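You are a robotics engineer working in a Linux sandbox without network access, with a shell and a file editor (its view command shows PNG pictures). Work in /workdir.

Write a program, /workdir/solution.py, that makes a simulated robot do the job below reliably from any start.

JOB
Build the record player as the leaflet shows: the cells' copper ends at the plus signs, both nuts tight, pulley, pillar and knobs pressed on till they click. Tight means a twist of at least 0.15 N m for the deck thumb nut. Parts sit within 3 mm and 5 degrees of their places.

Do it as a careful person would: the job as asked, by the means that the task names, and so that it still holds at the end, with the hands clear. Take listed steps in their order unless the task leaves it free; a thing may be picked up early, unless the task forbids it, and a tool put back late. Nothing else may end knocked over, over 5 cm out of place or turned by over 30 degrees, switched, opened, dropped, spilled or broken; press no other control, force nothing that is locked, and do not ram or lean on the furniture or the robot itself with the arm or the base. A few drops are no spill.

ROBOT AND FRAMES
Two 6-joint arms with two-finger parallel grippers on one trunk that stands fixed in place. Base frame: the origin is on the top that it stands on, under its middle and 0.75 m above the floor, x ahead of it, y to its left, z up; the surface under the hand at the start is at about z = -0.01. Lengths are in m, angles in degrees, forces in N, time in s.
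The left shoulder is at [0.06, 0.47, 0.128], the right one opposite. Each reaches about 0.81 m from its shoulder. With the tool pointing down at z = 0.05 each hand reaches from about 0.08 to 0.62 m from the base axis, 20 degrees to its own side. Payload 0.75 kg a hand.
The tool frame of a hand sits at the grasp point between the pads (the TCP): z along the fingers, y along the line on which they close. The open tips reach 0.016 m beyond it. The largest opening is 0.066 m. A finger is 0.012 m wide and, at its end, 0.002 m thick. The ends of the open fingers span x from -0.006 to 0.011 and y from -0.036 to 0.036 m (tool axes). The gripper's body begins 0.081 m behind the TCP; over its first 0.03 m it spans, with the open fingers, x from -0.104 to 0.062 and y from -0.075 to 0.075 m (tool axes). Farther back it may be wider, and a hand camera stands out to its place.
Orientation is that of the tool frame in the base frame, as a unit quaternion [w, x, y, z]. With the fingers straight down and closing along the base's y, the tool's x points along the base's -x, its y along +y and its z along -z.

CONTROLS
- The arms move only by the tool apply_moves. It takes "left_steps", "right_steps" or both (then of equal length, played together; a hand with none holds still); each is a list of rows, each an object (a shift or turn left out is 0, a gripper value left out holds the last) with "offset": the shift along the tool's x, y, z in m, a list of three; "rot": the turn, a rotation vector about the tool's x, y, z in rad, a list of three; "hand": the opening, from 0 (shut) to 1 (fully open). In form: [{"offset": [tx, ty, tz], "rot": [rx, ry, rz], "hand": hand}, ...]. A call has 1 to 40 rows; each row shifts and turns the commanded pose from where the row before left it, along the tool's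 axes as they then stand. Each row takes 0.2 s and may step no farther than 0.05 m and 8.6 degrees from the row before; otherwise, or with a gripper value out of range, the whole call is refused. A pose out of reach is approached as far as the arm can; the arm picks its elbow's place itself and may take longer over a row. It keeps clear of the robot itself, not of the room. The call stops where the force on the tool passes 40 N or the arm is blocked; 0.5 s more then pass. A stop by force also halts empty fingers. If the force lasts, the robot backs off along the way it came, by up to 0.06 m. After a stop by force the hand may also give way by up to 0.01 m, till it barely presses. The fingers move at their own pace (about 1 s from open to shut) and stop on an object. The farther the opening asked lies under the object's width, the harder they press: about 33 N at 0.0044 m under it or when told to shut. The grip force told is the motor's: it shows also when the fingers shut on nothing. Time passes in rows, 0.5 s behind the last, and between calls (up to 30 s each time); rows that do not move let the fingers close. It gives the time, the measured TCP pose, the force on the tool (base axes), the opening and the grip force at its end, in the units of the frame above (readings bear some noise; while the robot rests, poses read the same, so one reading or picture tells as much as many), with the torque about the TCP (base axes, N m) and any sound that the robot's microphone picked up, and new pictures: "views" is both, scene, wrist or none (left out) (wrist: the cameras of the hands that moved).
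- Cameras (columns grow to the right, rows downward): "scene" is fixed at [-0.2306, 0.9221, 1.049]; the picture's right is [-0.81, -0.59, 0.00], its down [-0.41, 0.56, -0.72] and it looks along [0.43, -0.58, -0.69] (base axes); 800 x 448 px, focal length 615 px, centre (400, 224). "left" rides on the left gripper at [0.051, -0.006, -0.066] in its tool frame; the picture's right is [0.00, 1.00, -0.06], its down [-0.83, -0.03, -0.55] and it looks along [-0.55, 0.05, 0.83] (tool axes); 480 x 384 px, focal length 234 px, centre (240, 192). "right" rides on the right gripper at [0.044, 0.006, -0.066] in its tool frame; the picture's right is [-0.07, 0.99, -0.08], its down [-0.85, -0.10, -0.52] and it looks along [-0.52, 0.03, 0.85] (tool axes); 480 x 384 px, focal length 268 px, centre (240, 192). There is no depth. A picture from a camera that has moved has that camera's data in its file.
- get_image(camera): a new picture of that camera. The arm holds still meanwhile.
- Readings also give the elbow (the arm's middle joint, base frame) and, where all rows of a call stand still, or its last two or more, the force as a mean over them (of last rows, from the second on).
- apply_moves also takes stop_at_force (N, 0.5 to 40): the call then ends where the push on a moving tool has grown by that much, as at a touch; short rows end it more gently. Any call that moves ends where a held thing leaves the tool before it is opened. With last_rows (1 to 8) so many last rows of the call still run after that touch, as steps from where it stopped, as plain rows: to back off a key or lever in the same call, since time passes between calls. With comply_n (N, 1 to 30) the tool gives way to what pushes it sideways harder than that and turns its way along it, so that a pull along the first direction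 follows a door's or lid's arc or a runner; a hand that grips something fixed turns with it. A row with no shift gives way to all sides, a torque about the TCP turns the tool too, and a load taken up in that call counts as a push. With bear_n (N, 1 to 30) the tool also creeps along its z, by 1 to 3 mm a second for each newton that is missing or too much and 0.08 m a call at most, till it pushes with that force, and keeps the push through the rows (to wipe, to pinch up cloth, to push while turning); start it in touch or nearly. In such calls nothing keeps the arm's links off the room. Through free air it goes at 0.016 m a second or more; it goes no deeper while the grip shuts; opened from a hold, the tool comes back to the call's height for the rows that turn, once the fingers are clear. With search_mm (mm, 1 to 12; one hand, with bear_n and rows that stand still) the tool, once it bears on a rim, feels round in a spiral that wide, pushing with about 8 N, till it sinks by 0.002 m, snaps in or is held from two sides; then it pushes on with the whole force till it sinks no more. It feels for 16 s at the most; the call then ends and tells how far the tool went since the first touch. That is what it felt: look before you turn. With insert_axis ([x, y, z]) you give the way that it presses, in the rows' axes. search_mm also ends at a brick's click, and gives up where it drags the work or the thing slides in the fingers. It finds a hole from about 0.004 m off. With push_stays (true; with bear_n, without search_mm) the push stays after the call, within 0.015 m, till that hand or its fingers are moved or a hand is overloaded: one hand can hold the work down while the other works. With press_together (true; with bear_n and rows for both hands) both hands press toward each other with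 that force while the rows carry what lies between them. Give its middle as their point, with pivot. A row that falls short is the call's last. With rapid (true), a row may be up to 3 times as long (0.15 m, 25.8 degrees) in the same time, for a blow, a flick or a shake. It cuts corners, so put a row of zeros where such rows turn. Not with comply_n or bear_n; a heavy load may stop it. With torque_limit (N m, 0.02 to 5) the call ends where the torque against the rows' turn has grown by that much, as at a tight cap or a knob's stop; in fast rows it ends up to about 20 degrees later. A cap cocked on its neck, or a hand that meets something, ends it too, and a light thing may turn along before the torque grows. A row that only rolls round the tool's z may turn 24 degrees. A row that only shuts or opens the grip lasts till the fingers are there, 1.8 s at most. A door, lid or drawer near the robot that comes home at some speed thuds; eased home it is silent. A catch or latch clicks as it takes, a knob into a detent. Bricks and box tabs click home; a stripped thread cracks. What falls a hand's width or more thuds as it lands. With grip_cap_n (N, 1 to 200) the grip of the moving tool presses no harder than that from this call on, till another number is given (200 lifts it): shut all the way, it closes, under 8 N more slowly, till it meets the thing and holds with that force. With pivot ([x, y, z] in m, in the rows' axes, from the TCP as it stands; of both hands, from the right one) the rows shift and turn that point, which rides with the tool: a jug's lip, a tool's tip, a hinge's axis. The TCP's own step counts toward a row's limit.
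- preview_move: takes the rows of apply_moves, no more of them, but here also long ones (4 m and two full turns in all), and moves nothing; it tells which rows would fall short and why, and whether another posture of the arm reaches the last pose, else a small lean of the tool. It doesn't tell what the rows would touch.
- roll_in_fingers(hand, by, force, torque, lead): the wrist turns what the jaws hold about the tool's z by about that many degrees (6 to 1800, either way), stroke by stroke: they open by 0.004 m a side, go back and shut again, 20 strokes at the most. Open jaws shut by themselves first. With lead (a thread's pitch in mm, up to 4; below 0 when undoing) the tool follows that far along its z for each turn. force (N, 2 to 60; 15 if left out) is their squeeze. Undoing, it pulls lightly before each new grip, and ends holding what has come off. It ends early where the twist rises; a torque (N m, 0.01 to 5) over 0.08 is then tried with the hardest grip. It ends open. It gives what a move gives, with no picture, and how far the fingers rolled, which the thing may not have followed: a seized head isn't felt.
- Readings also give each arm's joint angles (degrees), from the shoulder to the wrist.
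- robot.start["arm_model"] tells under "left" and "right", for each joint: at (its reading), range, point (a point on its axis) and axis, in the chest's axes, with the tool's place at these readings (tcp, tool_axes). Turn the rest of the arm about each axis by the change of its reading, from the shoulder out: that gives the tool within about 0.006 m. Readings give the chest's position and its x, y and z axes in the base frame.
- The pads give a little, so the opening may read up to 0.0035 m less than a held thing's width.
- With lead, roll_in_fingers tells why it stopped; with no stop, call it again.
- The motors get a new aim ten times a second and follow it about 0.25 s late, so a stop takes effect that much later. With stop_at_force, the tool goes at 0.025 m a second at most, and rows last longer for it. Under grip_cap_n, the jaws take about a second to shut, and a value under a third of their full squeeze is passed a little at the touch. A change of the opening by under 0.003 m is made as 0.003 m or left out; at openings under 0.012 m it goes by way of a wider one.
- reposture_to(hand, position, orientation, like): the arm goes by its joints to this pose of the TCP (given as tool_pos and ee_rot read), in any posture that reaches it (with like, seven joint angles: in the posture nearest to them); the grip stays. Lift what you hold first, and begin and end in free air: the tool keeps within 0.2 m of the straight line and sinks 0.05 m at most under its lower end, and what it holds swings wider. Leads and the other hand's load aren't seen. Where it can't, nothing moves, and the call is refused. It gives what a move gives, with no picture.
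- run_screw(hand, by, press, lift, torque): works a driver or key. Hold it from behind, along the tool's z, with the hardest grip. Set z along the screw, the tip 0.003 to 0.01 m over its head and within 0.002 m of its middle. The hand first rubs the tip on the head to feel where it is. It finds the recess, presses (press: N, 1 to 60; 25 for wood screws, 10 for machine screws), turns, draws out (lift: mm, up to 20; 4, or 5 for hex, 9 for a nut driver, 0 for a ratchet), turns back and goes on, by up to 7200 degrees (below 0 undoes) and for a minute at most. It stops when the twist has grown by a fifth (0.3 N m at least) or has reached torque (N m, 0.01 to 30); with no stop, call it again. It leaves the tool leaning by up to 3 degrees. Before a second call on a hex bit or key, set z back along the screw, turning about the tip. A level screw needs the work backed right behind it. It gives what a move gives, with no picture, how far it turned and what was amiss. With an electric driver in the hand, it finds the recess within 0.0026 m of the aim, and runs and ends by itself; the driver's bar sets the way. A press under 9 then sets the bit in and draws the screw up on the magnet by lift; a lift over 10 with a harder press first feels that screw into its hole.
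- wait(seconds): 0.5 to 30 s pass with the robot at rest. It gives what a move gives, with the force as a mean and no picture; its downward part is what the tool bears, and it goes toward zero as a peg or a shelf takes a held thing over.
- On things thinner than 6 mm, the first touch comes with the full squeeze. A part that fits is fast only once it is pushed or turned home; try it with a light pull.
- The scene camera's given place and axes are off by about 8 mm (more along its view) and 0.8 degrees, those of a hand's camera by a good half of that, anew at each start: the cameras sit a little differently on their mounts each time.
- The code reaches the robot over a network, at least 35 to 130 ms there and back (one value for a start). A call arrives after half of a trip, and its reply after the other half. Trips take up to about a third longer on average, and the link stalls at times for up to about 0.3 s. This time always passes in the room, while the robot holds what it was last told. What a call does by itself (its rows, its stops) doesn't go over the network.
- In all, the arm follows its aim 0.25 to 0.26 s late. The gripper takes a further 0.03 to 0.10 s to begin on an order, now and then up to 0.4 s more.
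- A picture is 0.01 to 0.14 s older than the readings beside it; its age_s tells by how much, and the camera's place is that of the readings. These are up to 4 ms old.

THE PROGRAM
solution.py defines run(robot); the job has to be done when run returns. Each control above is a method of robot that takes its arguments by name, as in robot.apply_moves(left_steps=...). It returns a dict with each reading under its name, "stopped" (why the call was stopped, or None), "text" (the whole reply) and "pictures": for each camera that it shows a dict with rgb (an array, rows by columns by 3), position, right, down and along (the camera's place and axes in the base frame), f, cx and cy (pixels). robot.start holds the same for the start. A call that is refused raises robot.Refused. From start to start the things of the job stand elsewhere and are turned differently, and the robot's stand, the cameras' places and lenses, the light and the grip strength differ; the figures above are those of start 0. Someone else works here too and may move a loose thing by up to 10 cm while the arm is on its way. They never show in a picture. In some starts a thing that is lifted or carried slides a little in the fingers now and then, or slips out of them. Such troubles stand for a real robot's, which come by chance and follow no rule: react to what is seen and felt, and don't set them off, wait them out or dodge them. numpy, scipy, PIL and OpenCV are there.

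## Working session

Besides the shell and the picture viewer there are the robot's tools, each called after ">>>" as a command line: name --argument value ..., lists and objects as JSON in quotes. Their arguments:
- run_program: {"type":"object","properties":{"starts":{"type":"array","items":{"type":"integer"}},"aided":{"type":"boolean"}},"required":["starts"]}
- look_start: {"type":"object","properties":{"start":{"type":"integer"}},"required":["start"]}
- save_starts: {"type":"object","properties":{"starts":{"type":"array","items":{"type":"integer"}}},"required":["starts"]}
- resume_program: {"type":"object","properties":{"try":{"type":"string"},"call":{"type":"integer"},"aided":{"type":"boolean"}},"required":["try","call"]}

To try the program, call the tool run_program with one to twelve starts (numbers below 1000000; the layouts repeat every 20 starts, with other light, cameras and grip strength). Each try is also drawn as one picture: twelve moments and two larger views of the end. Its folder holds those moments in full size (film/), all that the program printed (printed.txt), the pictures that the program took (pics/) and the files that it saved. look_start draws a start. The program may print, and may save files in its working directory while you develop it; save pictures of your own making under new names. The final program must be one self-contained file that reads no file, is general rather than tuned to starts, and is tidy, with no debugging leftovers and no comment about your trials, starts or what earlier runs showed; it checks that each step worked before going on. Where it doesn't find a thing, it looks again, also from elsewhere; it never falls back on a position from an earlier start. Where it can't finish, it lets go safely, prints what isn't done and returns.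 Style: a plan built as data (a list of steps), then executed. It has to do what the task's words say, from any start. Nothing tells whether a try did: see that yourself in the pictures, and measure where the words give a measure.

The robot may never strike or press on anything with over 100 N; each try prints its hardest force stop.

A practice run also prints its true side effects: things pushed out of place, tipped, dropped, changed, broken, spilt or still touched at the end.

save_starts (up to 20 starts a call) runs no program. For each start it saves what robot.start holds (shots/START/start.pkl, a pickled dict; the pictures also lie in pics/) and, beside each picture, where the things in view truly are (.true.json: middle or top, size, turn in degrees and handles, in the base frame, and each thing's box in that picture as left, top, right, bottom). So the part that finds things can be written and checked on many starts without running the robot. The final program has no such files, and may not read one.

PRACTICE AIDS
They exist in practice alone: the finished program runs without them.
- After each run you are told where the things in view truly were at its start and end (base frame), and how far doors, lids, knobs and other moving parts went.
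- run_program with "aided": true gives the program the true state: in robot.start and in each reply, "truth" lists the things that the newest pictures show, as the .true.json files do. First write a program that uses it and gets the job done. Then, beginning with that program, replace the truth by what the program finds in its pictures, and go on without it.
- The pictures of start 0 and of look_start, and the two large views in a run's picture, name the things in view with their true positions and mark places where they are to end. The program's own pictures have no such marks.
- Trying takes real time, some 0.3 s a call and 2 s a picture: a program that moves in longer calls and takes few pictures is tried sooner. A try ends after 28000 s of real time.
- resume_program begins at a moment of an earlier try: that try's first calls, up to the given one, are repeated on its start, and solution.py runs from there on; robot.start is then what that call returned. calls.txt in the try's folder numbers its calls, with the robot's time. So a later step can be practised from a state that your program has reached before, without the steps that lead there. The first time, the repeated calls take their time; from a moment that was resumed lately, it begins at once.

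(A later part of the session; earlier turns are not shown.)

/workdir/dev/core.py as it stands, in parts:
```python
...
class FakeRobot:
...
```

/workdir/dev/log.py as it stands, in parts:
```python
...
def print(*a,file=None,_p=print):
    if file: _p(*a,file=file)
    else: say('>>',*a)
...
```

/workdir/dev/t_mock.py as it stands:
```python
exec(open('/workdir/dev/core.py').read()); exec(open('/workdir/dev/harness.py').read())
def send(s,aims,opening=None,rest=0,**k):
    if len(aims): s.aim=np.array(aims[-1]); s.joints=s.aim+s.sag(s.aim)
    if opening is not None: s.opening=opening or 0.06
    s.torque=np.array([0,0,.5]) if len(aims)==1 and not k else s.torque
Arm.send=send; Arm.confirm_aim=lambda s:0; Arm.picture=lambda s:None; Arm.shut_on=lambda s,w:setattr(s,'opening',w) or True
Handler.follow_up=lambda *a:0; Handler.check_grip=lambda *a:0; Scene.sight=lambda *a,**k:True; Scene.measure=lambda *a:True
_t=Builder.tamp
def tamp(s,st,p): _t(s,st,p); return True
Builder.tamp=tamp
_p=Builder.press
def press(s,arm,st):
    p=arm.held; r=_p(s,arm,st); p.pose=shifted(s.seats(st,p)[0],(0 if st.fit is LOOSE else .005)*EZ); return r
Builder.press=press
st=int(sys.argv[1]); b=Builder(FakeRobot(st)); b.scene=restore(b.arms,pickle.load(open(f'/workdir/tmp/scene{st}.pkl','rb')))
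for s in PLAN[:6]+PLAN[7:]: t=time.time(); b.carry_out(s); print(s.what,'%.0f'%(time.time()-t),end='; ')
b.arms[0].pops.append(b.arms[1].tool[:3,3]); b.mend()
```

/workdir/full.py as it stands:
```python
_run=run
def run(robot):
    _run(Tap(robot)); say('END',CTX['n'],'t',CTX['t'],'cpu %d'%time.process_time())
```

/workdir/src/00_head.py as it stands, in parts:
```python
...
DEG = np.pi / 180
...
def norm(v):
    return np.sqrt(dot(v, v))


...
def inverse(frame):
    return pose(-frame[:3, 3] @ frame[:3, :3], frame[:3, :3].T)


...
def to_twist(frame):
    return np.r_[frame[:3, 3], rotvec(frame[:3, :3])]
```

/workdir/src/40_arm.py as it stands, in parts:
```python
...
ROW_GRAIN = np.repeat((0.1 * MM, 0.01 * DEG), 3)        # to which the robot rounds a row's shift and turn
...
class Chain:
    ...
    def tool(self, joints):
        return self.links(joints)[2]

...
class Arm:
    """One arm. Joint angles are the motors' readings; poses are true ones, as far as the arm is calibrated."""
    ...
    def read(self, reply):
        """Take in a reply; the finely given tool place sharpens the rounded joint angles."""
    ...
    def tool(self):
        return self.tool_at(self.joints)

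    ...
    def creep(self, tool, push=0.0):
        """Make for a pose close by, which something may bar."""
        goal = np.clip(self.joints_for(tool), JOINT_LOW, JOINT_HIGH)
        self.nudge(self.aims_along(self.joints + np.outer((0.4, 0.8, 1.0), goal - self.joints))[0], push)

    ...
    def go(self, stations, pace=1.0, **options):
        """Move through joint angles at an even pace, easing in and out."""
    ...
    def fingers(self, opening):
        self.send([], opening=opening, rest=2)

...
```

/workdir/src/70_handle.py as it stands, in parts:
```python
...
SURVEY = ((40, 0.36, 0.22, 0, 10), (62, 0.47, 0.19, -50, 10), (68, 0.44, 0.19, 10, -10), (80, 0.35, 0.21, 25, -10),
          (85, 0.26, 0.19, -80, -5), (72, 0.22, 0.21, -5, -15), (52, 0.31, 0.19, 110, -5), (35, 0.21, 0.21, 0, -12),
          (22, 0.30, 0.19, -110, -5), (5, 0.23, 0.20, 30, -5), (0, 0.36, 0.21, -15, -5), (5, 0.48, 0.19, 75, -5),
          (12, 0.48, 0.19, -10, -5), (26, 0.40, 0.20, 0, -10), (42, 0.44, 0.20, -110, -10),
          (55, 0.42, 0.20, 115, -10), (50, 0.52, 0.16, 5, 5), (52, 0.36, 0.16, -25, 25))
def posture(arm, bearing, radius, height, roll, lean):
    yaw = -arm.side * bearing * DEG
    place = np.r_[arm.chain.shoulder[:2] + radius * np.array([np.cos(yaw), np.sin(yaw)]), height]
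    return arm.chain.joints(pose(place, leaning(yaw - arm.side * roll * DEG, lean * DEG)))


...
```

View /workdir/tmp/a.png

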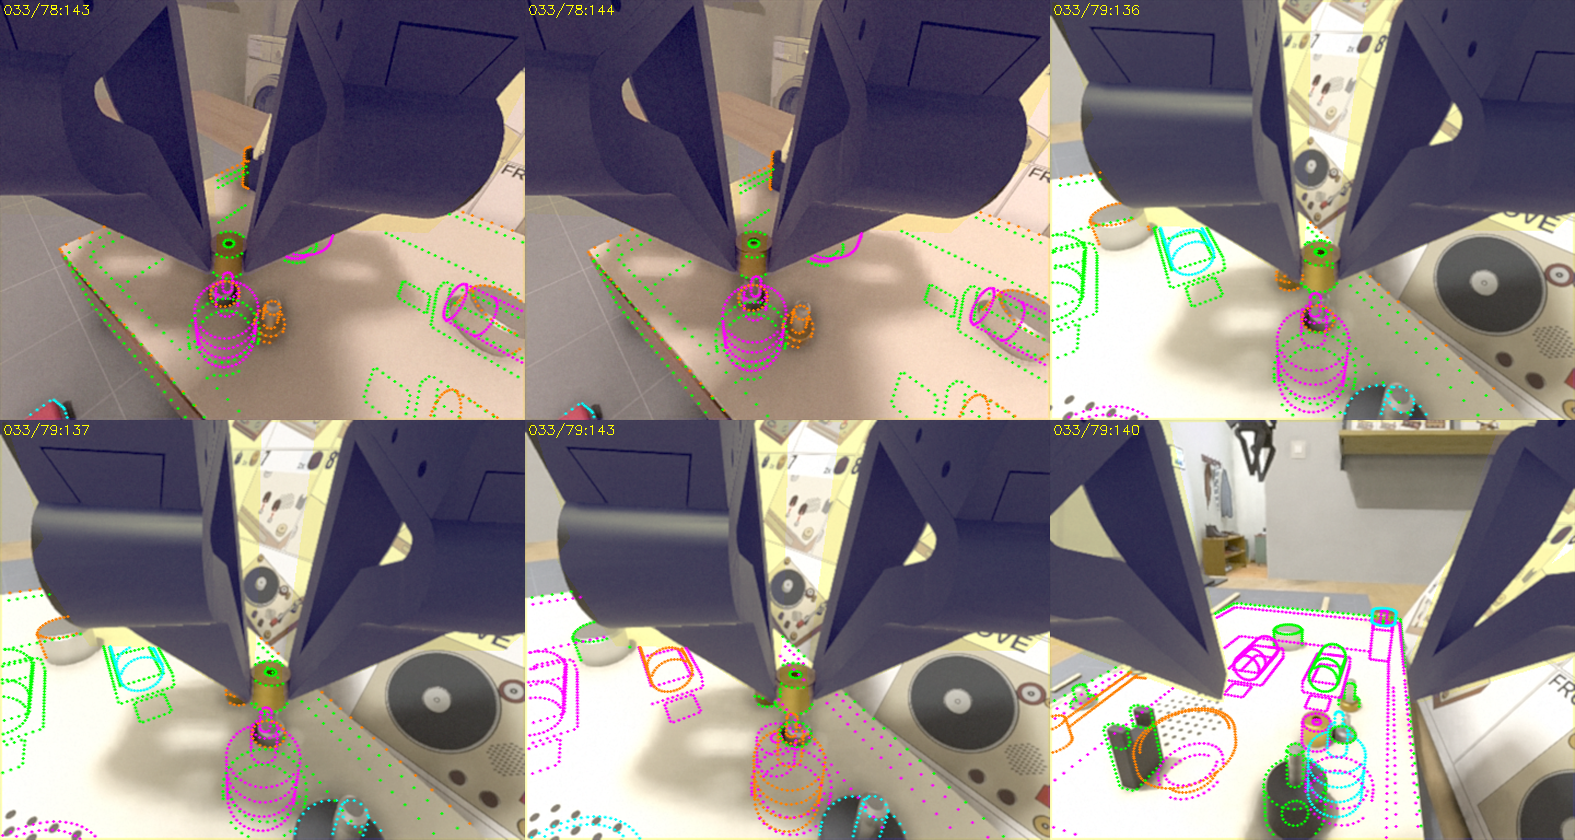

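```bash
cd /workdir && sed -i 's/s.aim=np.array(aims\[-1\]); s.joints/s.aim=np.array(aims[-1]); s.joints/' dev/t_mock.py && timeout 550 python3 dev/t_mock.py 4; cat > /tmp/t_rows.py <<'E'
exec(open('/workdir/dev/core.py').read())
rb=FakeRobot(3); a=Arm(rb,'right'); got=[]
def am(**k): got.append(k); return dict(rb.start,stopped=None,text='ok\nheard: pop')
rb.apply_moves=am; rb.Refused=KeyError
a.go([posture(a,*SURVEY[3])],opening=.03); a.creep(a.tool); a.fingers(.02)
print([len(g['right_steps']) for g in got],got[1],to_twist(inverse(a.command)@a.chain.tool(a.aim))/ROW_GRAIN,len(a.pops))
print(max(norm(np.array(r['offset'])) for r in got[0]['right_steps']),max(norm(np.array(r['rot'])) for r in got[0]['right_steps'])/DEG)
E
python3 /tmp/t_rows.py; grep -n "STEP" dev/brief.py | head; bash dev/build.sh dev/harness.py dev/log.py full.py; rm -rf runs/02[0-8]_start*/pics runs/01*_start*/pics; du -sh runs
```

```text
speaker in its ring 1; motor in its ring 1; first cell, copper end at the plus sign 1; second cell, copper end at the plus sign 1; deck over the studs 1; first nut tight 2; pillar pressed in 1; pulley pressed on 1; first knob pressed on 1; second knob pressed on 2; idler on its pin 1; platter on its boss 1; tone arm on the pillar and in its rest 1; counterweight on the tone arm 1; [18, 16, 2] {'right_steps': [{'offset': [0.0056, -0.012400000000000001, -0.0032], 'rot': [-0.00767944870877505, -0.01117010721276371, 0.13142329267517303]}, {'offset': [0.0046, -0.0129, -0.0034000000000000002], 'rot': [-0.008028514559173916, -0.010471975511965978, 0.13142329267517303]}, {'offset': [0.0033, -0.013300000000000001, -0.0035], 'rot': [-0.008377580409572783, -0.009948376736367679, 0.13142329267517303]}, {'offset': [0.0021000000000000003, -0.013600000000000001, -0.0035], 'rot':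 [-0.008901179185171082, -0.009250245035569947, 0.13142329267517303]}, {'offset': [0.0008, -0.0137, -0.0037], 'rot': [-0.00942477796076938, -0.008552113334772215, 0.13124875974997358]}, {'offset': [-0.0004, -0.0137, -0.0037], 'rot': [-0.009599310885968814, -0.007853981633974483, 0.13142329267517303]}, {'offset': [-0.0017000000000000001, -0.0137, -0.0038], 'rot': [-0.009773843811168246, -0.007330382858376184, 0.13124875974997358]}, {'offset': [-0.0029000000000000002, -0.0135, -0.0039000000000000003], 'rot': [-0.010122909661567111, -0.006806784082777886, 0.13124875974997358]}, {'offset': [-0.004200000000000001, -0.0131, -0.004], 'rot': [-0.010471975511965978, -0.006108652381980154, 0.13124875974997358]}, {'offset': [-0.0053, -0.012700000000000001, -0.004], 'rot': [-0.010471975511965978, -0.005585053606381855, 0.13107422682477415]}, {'offset': [-0.006500000000000001, -0.0122, -0.004200000000000001], 'rot': [-0.010821041362364843, -0.004886921905584123, 0.13107422682477415]}, {'offset': [-0.007500000000000001, -0.0115, -0.004200000000000001], 'rot': [-0.010821041362364843, -0.004537856055185257, 0.13089969389957473]}, {'offset': [-0.0086, -0.0108, -0.0043], 'rot': [-0.01117010721276371, -0.003839724354387525, 0.13089969389957473]}, {'offset': [-0.009600000000000001, -0.0099, -0.0044], 'rot': [-0.01117010721276371, -0.0031415926535897933, 0.13089969389957473]}, {'offset': [0.0, 0.0, -0.0], 'rot': [-0.0, -0.0, -0.022689280275926284]}, {'offset': [0.0, 0.0, -0.0], 'rot': [-0.0, -0.0, 0.011344640137963142]}]} [ 0.41  0.1  -0.36 -0.13 -0.41 -0.1 ] 3
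0.013177632564311391 6.848518087878574
10:    for l in L+['STEP 99']:
13:        if w[0]=='STEP':
9.5G	runs
```

>>> run_program --starts '[60,62,65,66,67,68,70,72,73,74]' --aided true

```text
start 60: the program ran to its end; ended at 3070 s after 1448 calls; force stops 1, the hardest at 55 N; side effects: none; picture: runs/034_start60/film.png
truly, at the start (base frame, m): record player case middle [0.435, 0.076, 0.033], turned -90.0 degrees; turntable motor middle [0.237, -0.114, 0.028], turned -93.0 degrees; small loudspeaker middle [0.2, -0.255, 0.016], turned -124.0 degrees; baby cell middle [0.301, 0.166, 0.014], turned -93.0 degrees; baby cell middle [0.259, 0.093, 0.014], turned 87.0 degrees; deck plate middle [0.397, 0.37, 0.026], turned 167.0 degrees; idler wheel middle [0.316, -0.173, 0.007], turned -93.0 degrees; turntable platter middle [0.448, -0.184, 0.014], turned 166.0 degrees; tone arm middle [0.151, 0.172, -0.001], turned -128.0 degrees; counterweight middle [0.222, 0.283, 0.01], turned 93.0 degrees; deck thumb nut middle [0.404, -0.327, 0.008], turned 165.0 degrees; deck thumb nut middle [0.462, -0.323, 0.008], turned 124.0 degrees; motor pulley middle [0.315, -0.109, 0.008], turned -93.0 degrees; tone arm pillar middle [0.335, -0.225, 0.013], turned -171.0 degrees; push-on control cap middle [0.246, -0.331, 0.01], turned -50.0 degrees; push-on control cap middle [0.342, -0.356, -0.002], turned -175.0 degrees
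truly, at the end (base frame, m): record player case middle [0.435, 0.077, 0.033], turned -90.0 degrees; turntable motor middle [0.499, 0.017, 0.037], turned -61.0 degrees; small loudspeaker middle [0.417, 0.009, 0.025], turned 157.0 degrees; baby cell middle [0.469, 0.135, 0.024], turned -90.0 degrees; baby cell middle [0.4, 0.135, 0.024], turned -90.0 degrees; deck plate middle [0.365, 0.25, 0.055], turned -142.0 degrees; idler wheel middle [0.316, -0.173, 0.007], turned -93.0 degrees; turntable platter middle [0.448, -0.184, 0.014], turned 166.0 degrees; tone arm middle [0.151, 0.172, -0.001], turned -128.0 degrees; counterweight middle [0.222, 0.282, 0.01], turned 93.0 degrees; deck thumb nut middle [0.404, -0.327, 0.008], turned 165.0 degrees; deck thumb nut middle [0.462, -0.324, 0.008], turned 124.0 degrees; motor pulley middle [0.315, -0.11, 0.008], turned -93.0 degrees; tone arm pillar middle [0.335, -0.225, 0.013], turned -168.0 degrees; push-on control cap middle [0.246, -0.332, 0.01], turned -50.0 degrees; push-on control cap middle [0.342, -0.356, -0.002], turned -175.0 degrees

start 62: the program ran to its end; ended at 1932 s after 1346 calls; force stops 0; side effects: none; picture: runs/034_start62/film.png
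truly, at the start (base frame, m): record player case middle [0.424, -0.004, 0.04], turned -89.0 degrees; turntable motor middle [0.224, -0.203, 0.035], turned -90.0 degrees; small loudspeaker middle [0.252, -0.465, 0.011], turned 66.0 degrees; baby cell middle [0.228, 0.137, 0.022], turned 2.0 degrees; baby cell middle [0.154, 0.075, 0.016], turned 7.0 degrees; deck plate middle [0.359, 0.279, 0.034], turned 180.0 degrees; idler wheel middle [0.307, -0.257, 0.014], turned -90.0 degrees; turntable platter middle [0.439, -0.295, 0.021], turned 59.0 degrees; tone arm middle [0.279, -0.021, 0.018], turned 180.0 degrees; counterweight middle [0.187, 0.021, 0.017], turned 30.0 degrees; deck thumb nut middle [0.47, -0.402, 0.015], turned -107.0 degrees; deck thumb nut middle [0.321, -0.416, 0.015], turned 88.0 degrees; motor pulley middle [0.303, -0.193, 0.015], turned -90.0 degrees; tone arm pillar middle [0.348, -0.293, 0.02], turned 31.0 degrees; push-on control cap middle [0.28, -0.298, 0.017], turned -104.0 degrees; push-on control cap middle [0.4, -0.386, 0.017], turned 60.0 degrees
truly, at the end (base frame, m): record player case middle [0.423, -0.003, 0.04], turned -88.0 degrees; turntable motor middle [0.49, -0.062, 0.045], turned -83.0 degrees; deck plate middle [0.424, -0.004, 0.071], turned -88.0 degrees; idler wheel middle [0.49, -0.039, 0.069], turned -9.0 degrees; turntable platter middle [0.428, 0.031, 0.077], turned 121.0 degrees; tone arm middle [0.442, -0.109, 0.084], turned -89.0 degrees; counterweight middle [0.505, -0.108, 0.084], turned -89.0 degrees; deck thumb nut middle [0.501, 0.119, 0.065], turned -9.0 degrees; deck thumb nut middle [0.346, -0.125, 0.065], turned 3.0 degrees; motor pulley middle [0.49, -0.062, 0.069], turned -64.0 degrees; tone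 arm pillar middle [0.481, -0.109, 0.07], turned 112.0 degrees; push-on control cap middle [0.347, -0.041, 0.07], turned 29.0 degrees; push-on control cap middle [0.348, -0.081, 0.07], turned -138.0 degrees

start 65: the program ran to its end; ended at 1991 s after 1290 calls; force stops 0; side effects: none; picture: runs/034_start65/film.png
truly, at the start (base frame, m): record player case middle [0.439, -0.031, 0.034], turned -86.0 degrees; turntable motor middle [0.249, -0.221, 0.03], turned -89.0 degrees; small loudspeaker middle [0.219, -0.322, 0.018], turned -170.0 degrees; baby cell middle [0.147, 0.095, 0.005], turned -145.0 degrees; baby cell middle [0.256, -0.013, 0.016], turned 91.0 degrees; deck plate middle [0.374, 0.268, 0.028], turned -179.0 degrees; idler wheel middle [0.332, -0.273, 0.009], turned -89.0 degrees; turntable platter middle [0.448, -0.303, 0.016], turned -112.0 degrees; tone arm middle [0.3, -0.042, 0.013], turned -179.0 degrees; counterweight middle [0.157, -0.021, 0.001], turned -141.0 degrees; deck thumb nut middle [0.355, -0.465, -0.002], turned -82.0 degrees; deck thumb nut middle [0.546, -0.454, -0.002], turned 59.0 degrees; motor pulley middle [0.326, -0.21, 0.01], turned -89.0 degrees; tone arm pillar middle [0.333, -0.341, 0.026], turned -89.0 degrees; push-on control cap middle [0.238, -0.432, 0.012], turned 129.0 degrees; push-on control cap middle [0.375, -0.416, 0.012], turned 162.0 degrees
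truly, at the end (base frame, m): record player case middle [0.441, -0.025, 0.034], turned -86.0 degrees; turntable motor middle [0.508, -0.08, 0.039], turned -76.0 degrees; deck plate middle [0.441, -0.025, 0.065], turned -86.0 degrees; idler wheel middle [0.507, -0.057, 0.063], turned -5.0 degrees; turntable platter middle [0.444, 0.009, 0.07], turned -48.0 degrees; tone arm middle [0.462, -0.128, 0.077], turned -87.0 degrees; counterweight middle [0.523, -0.124, 0.077], turned 93.0 degrees; deck thumb nut middle [0.369, -0.148, 0.059], turned 72.0 degrees; deck thumb nut middle [0.512, 0.097, 0.059], turned -19.0 degrees; motor pulley middle [0.508, -0.08, 0.063], turned -68.0 degrees; tone arm pillar middle [0.501, -0.126, 0.064], turned -86.0 degrees; push-on control cap middle [0.369, -0.103, 0.064], turned -148.0 degrees; push-on control cap middle [0.366, -0.065, 0.064], turned -131.0 degrees

start 66: the program ran to its end; ended at 157 s after 78 calls; force stops 0; side effects: none; picture: runs/034_start66/film.png
truly, at the start (base frame, m): record player case middle [0.426, -0.029, 0.041], turned -80.0 degrees; turntable motor middle [0.286, -0.246, 0.036], turned -80.0 degrees; small loudspeaker middle [0.23, -0.406, 0.013], turned -66.0 degrees; baby cell middle [0.104, 0.151, 0.012], turned 49.0 degrees; baby cell middle [0.211, -0.055, 0.023], turned -70.0 degrees; deck plate middle [0.322, 0.242, 0.035], turned -167.0 degrees; idler wheel middle [0.374, -0.283, 0.016], turned -80.0 degrees; turntable platter middle [0.51, -0.26, 0.023], turned 49.0 degrees; tone arm middle [0.306, -0.065, 0.02], turned -170.0 degrees; counterweight middle [0.166, -0.079, 0.008], turned -30.0 degrees; deck thumb nut middle [0.433, -0.41, 0.017], turned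 99.0 degrees; deck thumb nut middle [0.618, -0.376, 0.011], turned 142.0 degrees; motor pulley middle [0.358, -0.223, 0.017], turned -80.0 degrees; tone arm pillar middle [0.386, -0.348, 0.033], turned -80.0 degrees; push-on control cap middle [0.311, -0.473, 0.007], turned -39.0 degrees; push-on control cap middle [0.569, -0.376, 0.019], turned 148.0 degrees
truly, at the end (base frame, m): record player case middle [0.426, -0.029, 0.041], turned -80.0 degrees; turntable motor middle [0.286, -0.246, 0.036], turned -80.0 degrees; small loudspeaker middle [0.23, -0.406, 0.013], turned -66.0 degrees; baby cell middle [0.104, 0.151, 0.012], turned 49.0 degrees; baby cell middle [0.211, -0.055, 0.023], turned -70.0 degrees; deck plate middle [0.322, 0.242, 0.035], turned -167.0 degrees; idler wheel middle [0.374, -0.283, 0.016], turned -80.0 degrees; turntable platter middle [0.51, -0.26, 0.023], turned 49.0 degrees; tone arm middle [0.306, -0.065, 0.02], turned -170.0 degrees; counterweight middle [0.166, -0.079, 0.008], turned -30.0 degrees; deck thumb nut middle [0.433, -0.41, 0.017], turned 99.0 degrees; deck thumb nut middle [0.618, -0.376, 0.011], turned 142.0 degrees; motor pulley middle [0.358, -0.223, 0.017], turned -80.0 degrees; tone arm pillar middle [0.386, -0.348, 0.033], turned -80.0 degrees; push-on control cap middle [0.311, -0.473, 0.007], turned -39.0 degrees; push-on control cap middle [0.569, -0.376, 0.019], turned 148.0 degrees

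start 67: the program ran to its end; ended at 1863 s after 1223 calls; force stops 0; side effects: none; picture: runs/034_start67/film.png
truly, at the start (base frame, m): record player case middle [0.43, 0.057, 0.033], turned -79.0 degrees; turntable motor middle [0.283, -0.175, 0.028], turned -83.0 degrees; small loudspeaker middle [0.222, -0.38, 0.005], turned 105.0 degrees; baby cell middle [0.17, 0.164, 0.004], turned 2.0 degrees; baby cell middle [0.163, 0.042, 0.004], turned -7.0 degrees; deck plate middle [0.361, 0.298, 0.027], turned -175.0 degrees; idler wheel middle [0.368, -0.216, 0.008], turned -83.0 degrees; turntable platter middle [0.511, -0.194, 0.015], turned 12.0 degrees; tone arm middle [0.313, 0.003, 0.012], turned -173.0 degrees; counterweight middle [0.21, 0.111, 0.012], turned 143.0 degrees; deck thumb nut middle [0.484, -0.326, 0.009], turned 111.0 degrees; deck thumb nut middle [0.482, -0.442, -0.002], turned -113.0 degrees; motor pulley middle [0.356, -0.156, 0.009], turned -83.0 degrees; tone arm pillar middle [0.375, -0.252, 0.022], turned 153.0 degrees; push-on control cap middle [0.26, -0.279, 0.011], turned -142.0 degrees; push-on control cap middle [0.419, -0.354, 0.011], turned -95.0 degrees
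truly, at the end (base frame, m): record player case middle [0.428, 0.058, 0.033], turned -78.0 degrees; deck plate middle [0.429, 0.057, 0.062], turned -78.0 degrees; turntable platter middle [0.427, 0.09, 0.067], turned 136.0 degrees; counterweight middle [0.52, -0.027, 0.074], turned 101.0 degrees; deck thumb nut middle [0.48, 0.185, 0.056], turned -167.0 degrees; push-on control cap middle [0.362, 0.009, 0.062], turned -131.0 degrees; push-on control cap middle [0.37, -0.027, 0.061], turned -54.0 degrees

start 68: the program ran to its end; ended at 1954 s after 1291 calls; force stops 0; side effects: none; picture: runs/034_start68/film.png
truly, at the start (base frame, m): record player case middle [0.406, -0.044, 0.04], turned -83.0 degrees; turntable motor middle [0.246, -0.261, 0.035], turned -83.0 degrees; small loudspeaker middle [0.274, -0.505, 0.011], turned 89.0 degrees; baby cell middle [0.173, 0.073, 0.021], turned -133.0 degrees; baby cell middle [0.212, -0.003, 0.022], turned 48.0 degrees; deck plate middle [0.326, 0.221, 0.033], turned -170.0 degrees; idler wheel middle [0.349, -0.286, 0.014], turned -60.0 degrees; turntable platter middle [0.479, -0.316, 0.021], turned -54.0 degrees; tone arm middle [0.277, -0.074, 0.018], turned -173.0 degrees; counterweight middle [0.134, -0.045, 0.006], turned 1.0 degrees; deck thumb nut middle [0.406, -0.446, 0.015], turned 30.0 degrees; deck thumb nut middle [0.373, -0.399, 0.015], turned 91.0 degrees; motor pulley middle [0.323, -0.242, 0.015], turned -83.0 degrees; tone arm pillar middle [0.343, -0.374, 0.032], turned -160.0 degrees; push-on control cap middle [0.489, -0.437, 0.017], turned -171.0 degrees; push-on control cap middle [0.288, -0.417, 0.017], turned 53.0 degrees
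truly, at the end (base frame, m): record player case middle [0.402, -0.041, 0.04], turned -82.0 degrees; turntable motor middle [0.475, -0.092, 0.045], turned -6.0 degrees; deck plate middle [0.403, -0.042, 0.071], turned -81.0 degrees; idler wheel middle [0.472, -0.069, 0.069], turned -11.0 degrees; turntable platter middle [0.403, -0.007, 0.076], turned -15.0 degrees; tone arm middle [0.433, -0.145, 0.084], turned -81.0 degrees; counterweight middle [0.494, -0.136, 0.083], turned -82.0 degrees; deck thumb nut middle [0.465, 0.089, 0.065], turned -122.0 degrees; deck thumb nut middle [0.34, -0.172, 0.065], turned 136.0 degrees; motor pulley middle [0.475, -0.092, 0.069], turned -44.0 degrees; tone arm pillar middle [0.472, -0.139, 0.07], turned -160.0 degrees; push-on control cap middle [0.336, -0.128, 0.07], turned -92.0 degrees; push-on control cap middle [0.33, -0.089, 0.07], turned 128.0 degrees

start 70: the program ran to its end; ended at 1823 s after 1225 calls; force stops 0; side effects: none; picture: runs/034_start70/film.png
truly, at the start (base frame, m): record player case middle [0.422, 0.003, 0.036], turned -86.0 degrees; turntable motor middle [0.253, -0.208, 0.031], turned -86.0 degrees; small loudspeaker middle [0.33, -0.472, 0.007], turned -42.0 degrees; baby cell middle [0.268, 0.138, 0.018], turned 115.0 degrees; baby cell middle [0.152, 0.048, 0.006], turned 127.0 degrees; deck plate middle [0.351, 0.292, 0.03], turned -174.0 degrees; idler wheel middle [0.34, -0.255, 0.01], turned -86.0 degrees; turntable platter middle [0.461, -0.261, 0.017], turned -34.0 degrees; tone arm middle [0.292, -0.022, 0.014], turned -176.0 degrees; counterweight middle [0.212, 0.016, 0.014], turned -157.0 degrees; deck thumb nut middle [0.374, -0.399, 0.011],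 turned -139.0 degrees; deck thumb nut middle [0.506, -0.411, 0.011], turned -81.0 degrees; motor pulley middle [0.33, -0.192, 0.011], turned -86.0 degrees; tone arm pillar middle [0.346, -0.324, 0.028], turned 161.0 degrees; push-on control cap middle [0.194, -0.315, 0.004], turned 95.0 degrees; push-on control cap middle [0.438, -0.385, 0.013], turned -20.0 degrees
truly, at the end (base frame, m): record player case middle [0.42, 0.004, 0.036], turned -85.0 degrees; deck plate middle [0.42, 0.004, 0.067], turned -85.0 degrees; idler wheel middle [0.488, -0.027, 0.065], turned -110.0 degrees; turntable platter middle [0.422, 0.039, 0.072], turned -28.0 degrees; tone arm middle [0.445, -0.1, 0.08], turned -85.0 degrees; counterweight middle [0.507, -0.095, 0.079], turned 95.0 degrees; deck thumb nut middle [0.351, -0.123, 0.061], turned 114.0 degrees; deck thumb nut middle [0.49, 0.131, 0.061], turned -23.0 degrees; motor pulley middle [0.491, -0.05, 0.065], turned -111.0 degrees; tone arm pillar middle [0.484, -0.096, 0.066], turned 156.0 degrees; push-on control cap middle [0.345, -0.038, 0.066], turned -102.0 degrees; push-on control cap middle [0.349, -0.078, 0.066], turned -87.0 degrees

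start 72: the program ran to its end; ended at 2131 s after 1386 calls; force stops 0; side effects: none; picture: runs/034_start72/film.png
truly, at the start (base frame, m): record player case middle [0.416, 0.002, 0.037], turned -92.0 degrees; turntable motor middle [0.232, -0.179, 0.032], turned -92.0 degrees; small loudspeaker middle [0.196, -0.301, 0.02], turned -113.0 degrees; baby cell middle [0.166, 0.143, 0.008], turned -85.0 degrees; baby cell middle [0.201, 0.028, 0.019], turned 22.0 degrees; deck plate middle [0.378, 0.287, 0.031], turned -177.0 degrees; idler wheel middle [0.31, -0.234, 0.012], turned -92.0 degrees; turntable platter middle [0.455, -0.248, 0.019], turned -93.0 degrees; tone arm middle [0.291, -0.007, 0.016], turned 178.0 degrees; counterweight middle [0.146, 0.065, 0.004], turned -36.0 degrees; deck thumb nut middle [0.377, -0.381, 0.013], turned -67.0 degrees; deck thumb nut middle [0.425, -0.433, 0.002], turned -91.0 degrees; motor pulley middle [0.307, -0.173, 0.013], turned -92.0 degrees; tone arm pillar middle [0.282, -0.291, 0.026], turned -160.0 degrees; push-on control cap middle [0.263, -0.418, 0.006], turned -18.0 degrees; push-on control cap middle [0.331, -0.417, 0.003], turned 65.0 degrees
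truly, at the end (base frame, m): record player case middle [0.411, 0.0, 0.037], turned -94.0 degrees; turntable motor middle [0.47, -0.062, 0.042], turned -108.0 degrees; deck plate middle [0.411, 0.0, 0.066], turned -94.0 degrees; idler wheel middle [0.471, -0.04, 0.065], turned -118.0 degrees; turntable platter middle [0.418, 0.033, 0.072], turned -46.0 degrees; tone arm middle [0.419, -0.102, 0.079], turned -94.0 degrees; counterweight middle [0.478, -0.107, 0.078], turned -94.0 degrees; deck thumb nut middle [0.327, -0.11, 0.061], turned 66.0 degrees; deck thumb nut middle [0.496, 0.109, 0.061], turned 155.0 degrees; motor pulley middle [0.47, -0.062, 0.065], turned -65.0 degrees; tone arm pillar middle [0.457, -0.105, 0.066], turned 165.0 degrees; push-on control cap middle [0.332, -0.067, 0.066], turned 102.0 degrees; push-on control cap middle [0.334, -0.029, 0.066], turned 122.0 degrees

start 73: the program ran to its end; ended at 1679 s after 1136 calls; force stops 0; side effects: none; picture: runs/034_start73/film.png
truly, at the start (base frame, m): record player case middle [0.407, -0.019, 0.042], turned -79.0 degrees; turntable motor middle [0.264, -0.248, 0.037], turned -79.0 degrees; small loudspeaker middle [0.285, -0.497, 0.013], turned 77.0 degrees; baby cell middle [0.242, 0.027, 0.024], turned -152.0 degrees; baby cell middle [0.232, -0.038, 0.024], turned 101.0 degrees; deck plate middle [0.28, 0.251, 0.036], turned -165.0 degrees; idler wheel middle [0.481, -0.37, 0.016], turned 132.0 degrees; turntable platter middle [0.483, -0.263, 0.024], turned 167.0 degrees; tone arm middle [0.147, 0.033, 0.014], turned 41.0 degrees; counterweight middle [0.128, -0.089, 0.008], turned 119.0 degrees; deck thumb nut middle [0.464, -0.431, 0.017], turned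 64.0 degrees; deck thumb nut middle [0.595, -0.381, 0.017], turned 169.0 degrees; motor pulley middle [0.339, -0.223, 0.017], turned -79.0 degrees; tone arm pillar middle [0.392, -0.334, 0.031], turned 83.0 degrees; push-on control cap middle [0.276, -0.385, 0.019], turned 27.0 degrees; push-on control cap middle [0.447, -0.396, 0.019], turned -67.0 degrees
truly, at the end (base frame, m): record player case middle [0.406, -0.018, 0.042], turned -79.0 degrees; deck plate middle [0.405, -0.017, 0.073], turned -79.0 degrees; idler wheel middle [0.476, -0.04, 0.071], turned 24.0 degrees; turntable platter middle [0.403, 0.018, 0.079], turned -171.0 degrees; tone arm middle [0.44, -0.118, 0.086], turned -79.0 degrees; counterweight middle [0.502, -0.106, 0.086], turned 101.0 degrees; deck thumb nut middle [0.35, -0.151, 0.067], turned 98.0 degrees; deck thumb nut middle [0.461, 0.116, 0.067], turned 82.0 degrees; motor pulley middle [0.481, -0.065, 0.071], turned -134.0 degrees; tone arm pillar middle [0.479, -0.11, 0.072], turned 85.0 degrees; push-on control cap middle [0.335, -0.067, 0.072], turned 48.0 degrees; push-on control cap middle [0.343, -0.106, 0.072], turned 44.0 degrees

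start 74: the program ran to its end; ended at 1797 s after 1200 calls; force stops 0; side effects: none; picture: runs/034_start74/film.png
truly, at the start (base frame, m): record player case middle [0.327, 0.038, 0.036], turned -104.0 degrees; turntable motor middle [0.098, -0.107, 0.032], turned -104.0 degrees; small loudspeaker middle [0.088, -0.19, 0.019], turned 40.0 degrees; baby cell middle [0.047, 0.19, 0.006], turned 63.0 degrees; baby cell middle [0.16, 0.096, 0.018], turned 76.0 degrees; deck plate middle [0.36, 0.309, 0.03], turned 176.0 degrees; idler wheel middle [0.166, -0.181, 0.01], turned -104.0 degrees; turntable platter middle [0.271, -0.211, 0.018], turned -14.0 degrees; tone arm middle [0.196, 0.056, 0.014], turned 166.0 degrees; counterweight middle [0.121, 0.005, 0.014], turned -104.0 degrees; deck thumb nut middle [0.171, -0.289, 0.011], turned 32.0 degrees; deck thumb nut middle [0.294, -0.348, 0.011], turned 21.0 degrees; motor pulley middle [0.177, -0.117, 0.011], turned -104.0 degrees; tone arm pillar middle [0.154, -0.223, 0.025], turned -78.0 degrees; push-on control cap middle [0.035, -0.207, 0.013], turned -23.0 degrees; push-on control cap middle [0.2, -0.381, 0.001], turned 103.0 degrees
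truly, at the end (base frame, m): record player case middle [0.327, 0.039, 0.036], turned -104.0 degrees; turntable motor middle [0.376, -0.036, 0.041], turned -138.0 degrees; deck plate middle [0.328, 0.039, 0.068], turned -105.0 degrees; idler wheel middle [0.381, -0.014, 0.066], turned -89.0 degrees; turntable platter middle [0.341, 0.071, 0.073], turned -49.0 degrees; tone arm middle [0.315, -0.068, 0.08], turned -105.0 degrees; counterweight middle [0.375, -0.084, 0.08], turned -105.0 degrees; deck thumb nut middle [0.219, -0.058, 0.062], turned 97.0 degrees; deck thumb nut middle [0.436, 0.136, 0.062], turned -171.0 degrees; motor pulley middle [0.376, -0.036, 0.066], turned 79.0 degrees; tone arm pillar middle [0.353, -0.078, 0.067], turned -91.0 degrees; push-on control cap middle [0.242, 0.024, 0.067], turned -98.0 degrees; push-on control cap middle [0.232, -0.014, 0.067], turned 148.0 degrees
```

```bash
cd /workdir && python3 dev/brief.py 034 | cut -c1-600
```

```text
[60] 4:NOTIN,the force on the tool passed its limit at 55 ,!stopped in row 3 (left hand): the force on the tool passed its limit a,put,FAIL deck 0.17#80,seek True [5.0 9.2 2.5]#84,the held thing left the tool,!stopped in row 17 (left hand): the held thing left the tool; the comma,seek False [0.0 0.0 0.0]#93,seek False [0.0 0.0 0.0]#129,!the deck is lost,FAIL deck 0.06#133,seek False [0.0 0.0 0.0]#137,seek False [0.0 0.0 0.0]#173,!the deck is lost,seek False [0.0 0.0 0.0]#179,seek False [0.0 0.0 0.0]#215,!the deck is lost,FAIL deck 0.08#219,seek False [0.0 0.0 0.0]#223,seek False [0.0 0.0 0.0]#
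[62] 1:p4 | 3:cell 0.77 mv2 t74#61 | 5:p7,T.02,T.03,T.04,T.27,T.28 | 6:T.10,T.07,T.09,T.10,T.10,T.29,T.33 | 7:pickr48 | 8:p6 | 13:END 1346 t 1932.4 cpu 185
[65] 5:NOTIN,NOTIN,the held thing left the tool,!stopped in row 3 (right hand): the held thing left the tool; the comma,T.05,T.05,T.26,T.32 | 6:T.06,T.05,T.28,T.29 | 8:p3 | 9:FAIL knob 0.01#134,seek True [-50.1 13.0 -0.3]#138 | 13:END 1290 t 1990.9 cpu 175
[66] pre:!the left camera does not show the fingers. Not done: speaker in its ri,END 78 t 156.7 cpu 1
[67] 5:T.05,T.04,T.26,T.27 | 6:nut 0.35 mv0 t0#96,!the nut is not where it was,FAIL nut 0.02#105,seek True [10.4 -28.4 -0.5]#109,T.04,T.04,T.06,T.25,T.27 | 7:pill 0.37 mv0 t0#129 | 8:p3 | 9:noclick | 12:pickr37 | 13:END 1223 t 1862.6 cpu 198
[68] 1:the held thing left the tool,!stopped in row 6 (right hand): the held thing left the tool; the comma,FAIL motor 0.08#49,seek True [-29.0 -24.9 -0.2]#53,pickr4 | 5:T.07,T.05,T.07,T.29,T.27 | 6:!the fingers missed the nut,!the fingers missed the nut,seek True [1.0 -1.9 -0.3]#124,p3,T.03,T.05,T.05,T.27,T.27 | 8:noclick | 13:FAIL tone 0.00#182,seek arm True [-15.6 54.9 -0.4]#186 | 13:END 1291 t 1954.4 cpu 218
[70] 5:T.04,T.27,T.31 | 6:T.02,T.06,T.05,T.04,T.26,T.27 | 8:p5 | 9:knob 0.37 mv0 t90#128,put,pickl45 | 13:END 1225 t 1822.7 cpu 206
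[72] 1:FAIL motor 0.11#44,seek True [28.3 55.1 0.2]#48,moto 0.37 mv0 t0#50 | 5:T.03,T.28,T.30 | 6:T.05,T.06,T.06,T.28,T.26 | 8:noclick | 10:knob 0.30 mv0 t90#144,pickr38 | 11:NOTIN,NOTIN,p6,FAIL idler 0.25#156,seek True [-0.1 -0.2 0.3]#160,idle 0.86 mv0 t40#162,pickr13,put,pickr14 | 13:END 1386 t 2131.4 cpu 212
[73] 5:T.05,T.05,T.08,T.08,T.29 | 6:T.05,T.04,T.30 | 8:p3 | 13:tone 0.60 mv1 t7#150 | 14:coun 0.37 mv0 t90#157 | 13:END 1136 t 1679.1 cpu 174
[74] 0:the held thing left the tool,!stopped in row 6 (right hand): the held thing left the tool; the comma,spea 0.67 mv7 t0#42,!the speaker is not where it was,seek True [-32.2 -82.5 -1.5]#49,pickr4 | 5:T.05,T.04,T.28,T.32 | 6:T.06,T.06,T.26,T.29 | 8:p4 | 10:knob 0.33 mv1 t0#149 | 13:NOTIN | 13:END 1200 t 1796.6 cpu 175
```

```bash
cd /workdir && cat src/50_calibrate.py | sed -n 1,100p; python3 - <<'E'
import glob,cv2,numpy as np
fs=sorted(glob.glob('/workdir/runs/034_start66/pics/*left*.png'))[:20]
print(len(fs),fs[:3])
ims=[cv2.imread(f) for f in fs[1:19:3]]
cv2.imwrite('/workdir/tmp/a.png',np.vstack([np.hstack(ims[:3]),np.hstack(ims[3:6])]))
E
```

```text
# ---------------------------------------------------------------------------
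# Calibration: where the cameras sit, and how far the joints' readings are off
# ---------------------------------------------------------------------------

def finger_edges(opening):
    """The edges of both fingers that their camera sees, in the tool frame."""
    shape = Shape(spacing=1.5)
    for side in (1, -1):
        for start, end, weight in FINGER_LINES:
            ends = (np.array([start, end]) + opening / 2 / MM * EY) * (1, side, 1)
            shape.line(*ends, -side * EY, -side * EY, crease=weight)
    return shape


def calibrate_mount(arm, views):
    """Place the camera against the fingers, which alone stay sharp in the mean of its pictures."""
    mean = View(np.mean([view.rgb for view in views], 0).round(), views[0].focal, views[0].centre + 0.5, arm.mount)
    fingers, trust = finger_edges(views[0].opening), trusting(np.eye(4), 3.5 * MM, 0.45 * DEG)
    fits = [fit_shape(fingers, [mean], pose(np.multiply(start, 4 * MM)), trust, (12, 8, 5, 3, 2, 1.5),
                      expected=np.eye(4)) for start in itertools.product((-1, 0, 1), repeat=3)]
    best = max(fits, key=lambda fit: fit.support)
    if best.support < 0.4:
        raise Trouble(f"the {arm.name} camera does not show the fingers")
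    arm.mount = inverse(best.pose) @ arm.mount


def match_features(views):
    """Pairs of picture points that look alike: the two views' numbers and the rays in their cameras' axes."""
    sift, found, pairs, rays = cv2.SIFT_create(900, contrastThreshold=0.015), [], [], []
    for view in views:
        grey = cv2.cvtColor(view.rgb, cv2.COLOR_RGB2GRAY)
        points, looks = sift.detectAndCompute(grey, cv2.erode(view.free, np.ones((9, 9))))
        pixels = np.reshape([point.pt for point in points], (-1, 2)) - 0.25
        looks = np.sqrt(looks / looks.sum(1, keepdims=True)) if points else None
        found.append((view.rays(pixels) @ view.pose[:3, :3], looks))
    for (i, (rays_i, looks_i)), (j, (rays_j, looks_j)) in itertools.combinations(enumerate(found), 2):
        if min(len(rays_i), len(rays_j)) < 8:
            continue
        unlike = 1 - looks_i @ looks_j.T
        own, other = np.arange(len(unlike)), unlike.argmin(1)
        keep, nearest = unlike.argmin(0)[other] == own, unlike[own, other]
        unlike[own, other] = 1
        keep &= nearest < 0.6 * unlike.min(1)
        if keep.sum() >= 8:
            chosen = np.flatnonzero(keep)[np.argsort(nearest[keep])[:80]]
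            pairs += [(i, j)] * len(chosen)
            rays += list(np.stack([rays_i[chosen], rays_j[other[chosen]]], 1))
    return np.array(pairs), np.array(rays)


def crossings(cameras, pairs, rays):
    """For pairs of rays: the angle by which they miss each other, and where they come nearest."""
    first, second = np.einsum("nkij,nkj->kni", cameras[pairs, :3, :3], rays)
    base = cameras[pairs[:, 1], :3, 3] - cameras[pairs[:, 0], :3, 3]
    normal, beside_first, beside_second = np.cross(first, second), np.cross(base, first), np.cross(base, second)
    miss = dot(base, normal) / np.hypot(norm(beside_first), norm(beside_second))
    depth = dot(beside_second, normal) / np.maximum(dot(normal, normal), 1e-12)
    depth = np.where((depth > 0) & (norm(normal) > 0.2), depth, np.nan)
    return miss, cameras[pairs[:, 0], :3, 3] + depth[:, None] * first


def edge_sightings(views, things, reach):
    """The things' edges as found in the views: view, thing, point on it, normal of the plane of sight, weight."""
    rows = []
    for number, view in enumerate(views):
        for index, thing in enumerate(things):
            others = [other for other in things if other is not thing]
            _, points, normals, weight = visible_outline(view, thing.shape, thing.pose, others, reach)
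            if len(points) < 4:
                continue
            pixels = view.project(apply(thing.pose, points))
            offset, clear = find_edges(view, pixels, normals, reach)
            pixels += offset[:, None] * normals
            planes = unit(np.cross(view.rays(pixels), view.rays(pixels + normals[:, ::-1] * (1, -1))))
            rows.append((np.full(len(points), number), np.full(len(points), index), points,
                         planes @ view.pose[:3, :3], weight * clear * 60 / (30 + weight.sum())))
    return [np.concatenate(column) for column in zip(*rows)]


class Calibration:
    """Finds the errors of each arm's joint zeros, stand and wrist at which all pictures agree."""

    def __init__(self, arms, views):
        self.arms = arms
        self.views = [view for arm in arms for view in views if view.arm is arm]
        self.readings = [np.array([view.joints for view in views if view.arm is arm]) for arm in arms]
        self.prior = np.diag(np.tile(ERROR_SPREAD, 2) ** -2)
        for arm in arms:
            calibrate_mount(arm, [view for view in views if view.arm is arm])
        self.adopt(np.zeros(36))
        self.pairs, self.rays = match_features(self.views)

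    def adopt(self, errors):
        self.errors = errors
        self.cameras(errors)
        for view in self.views:
            view.place()

    def cameras(self, errors):
        """Give the arms these errors; returns where that puts the camera of each view."""
19 ['/workdir/runs/034_start66/pics/000_left.png', '/workdir/runs/034_start66/pics/007_left.png', '/workdir/runs/034_start66/pics/010_left.png']
```

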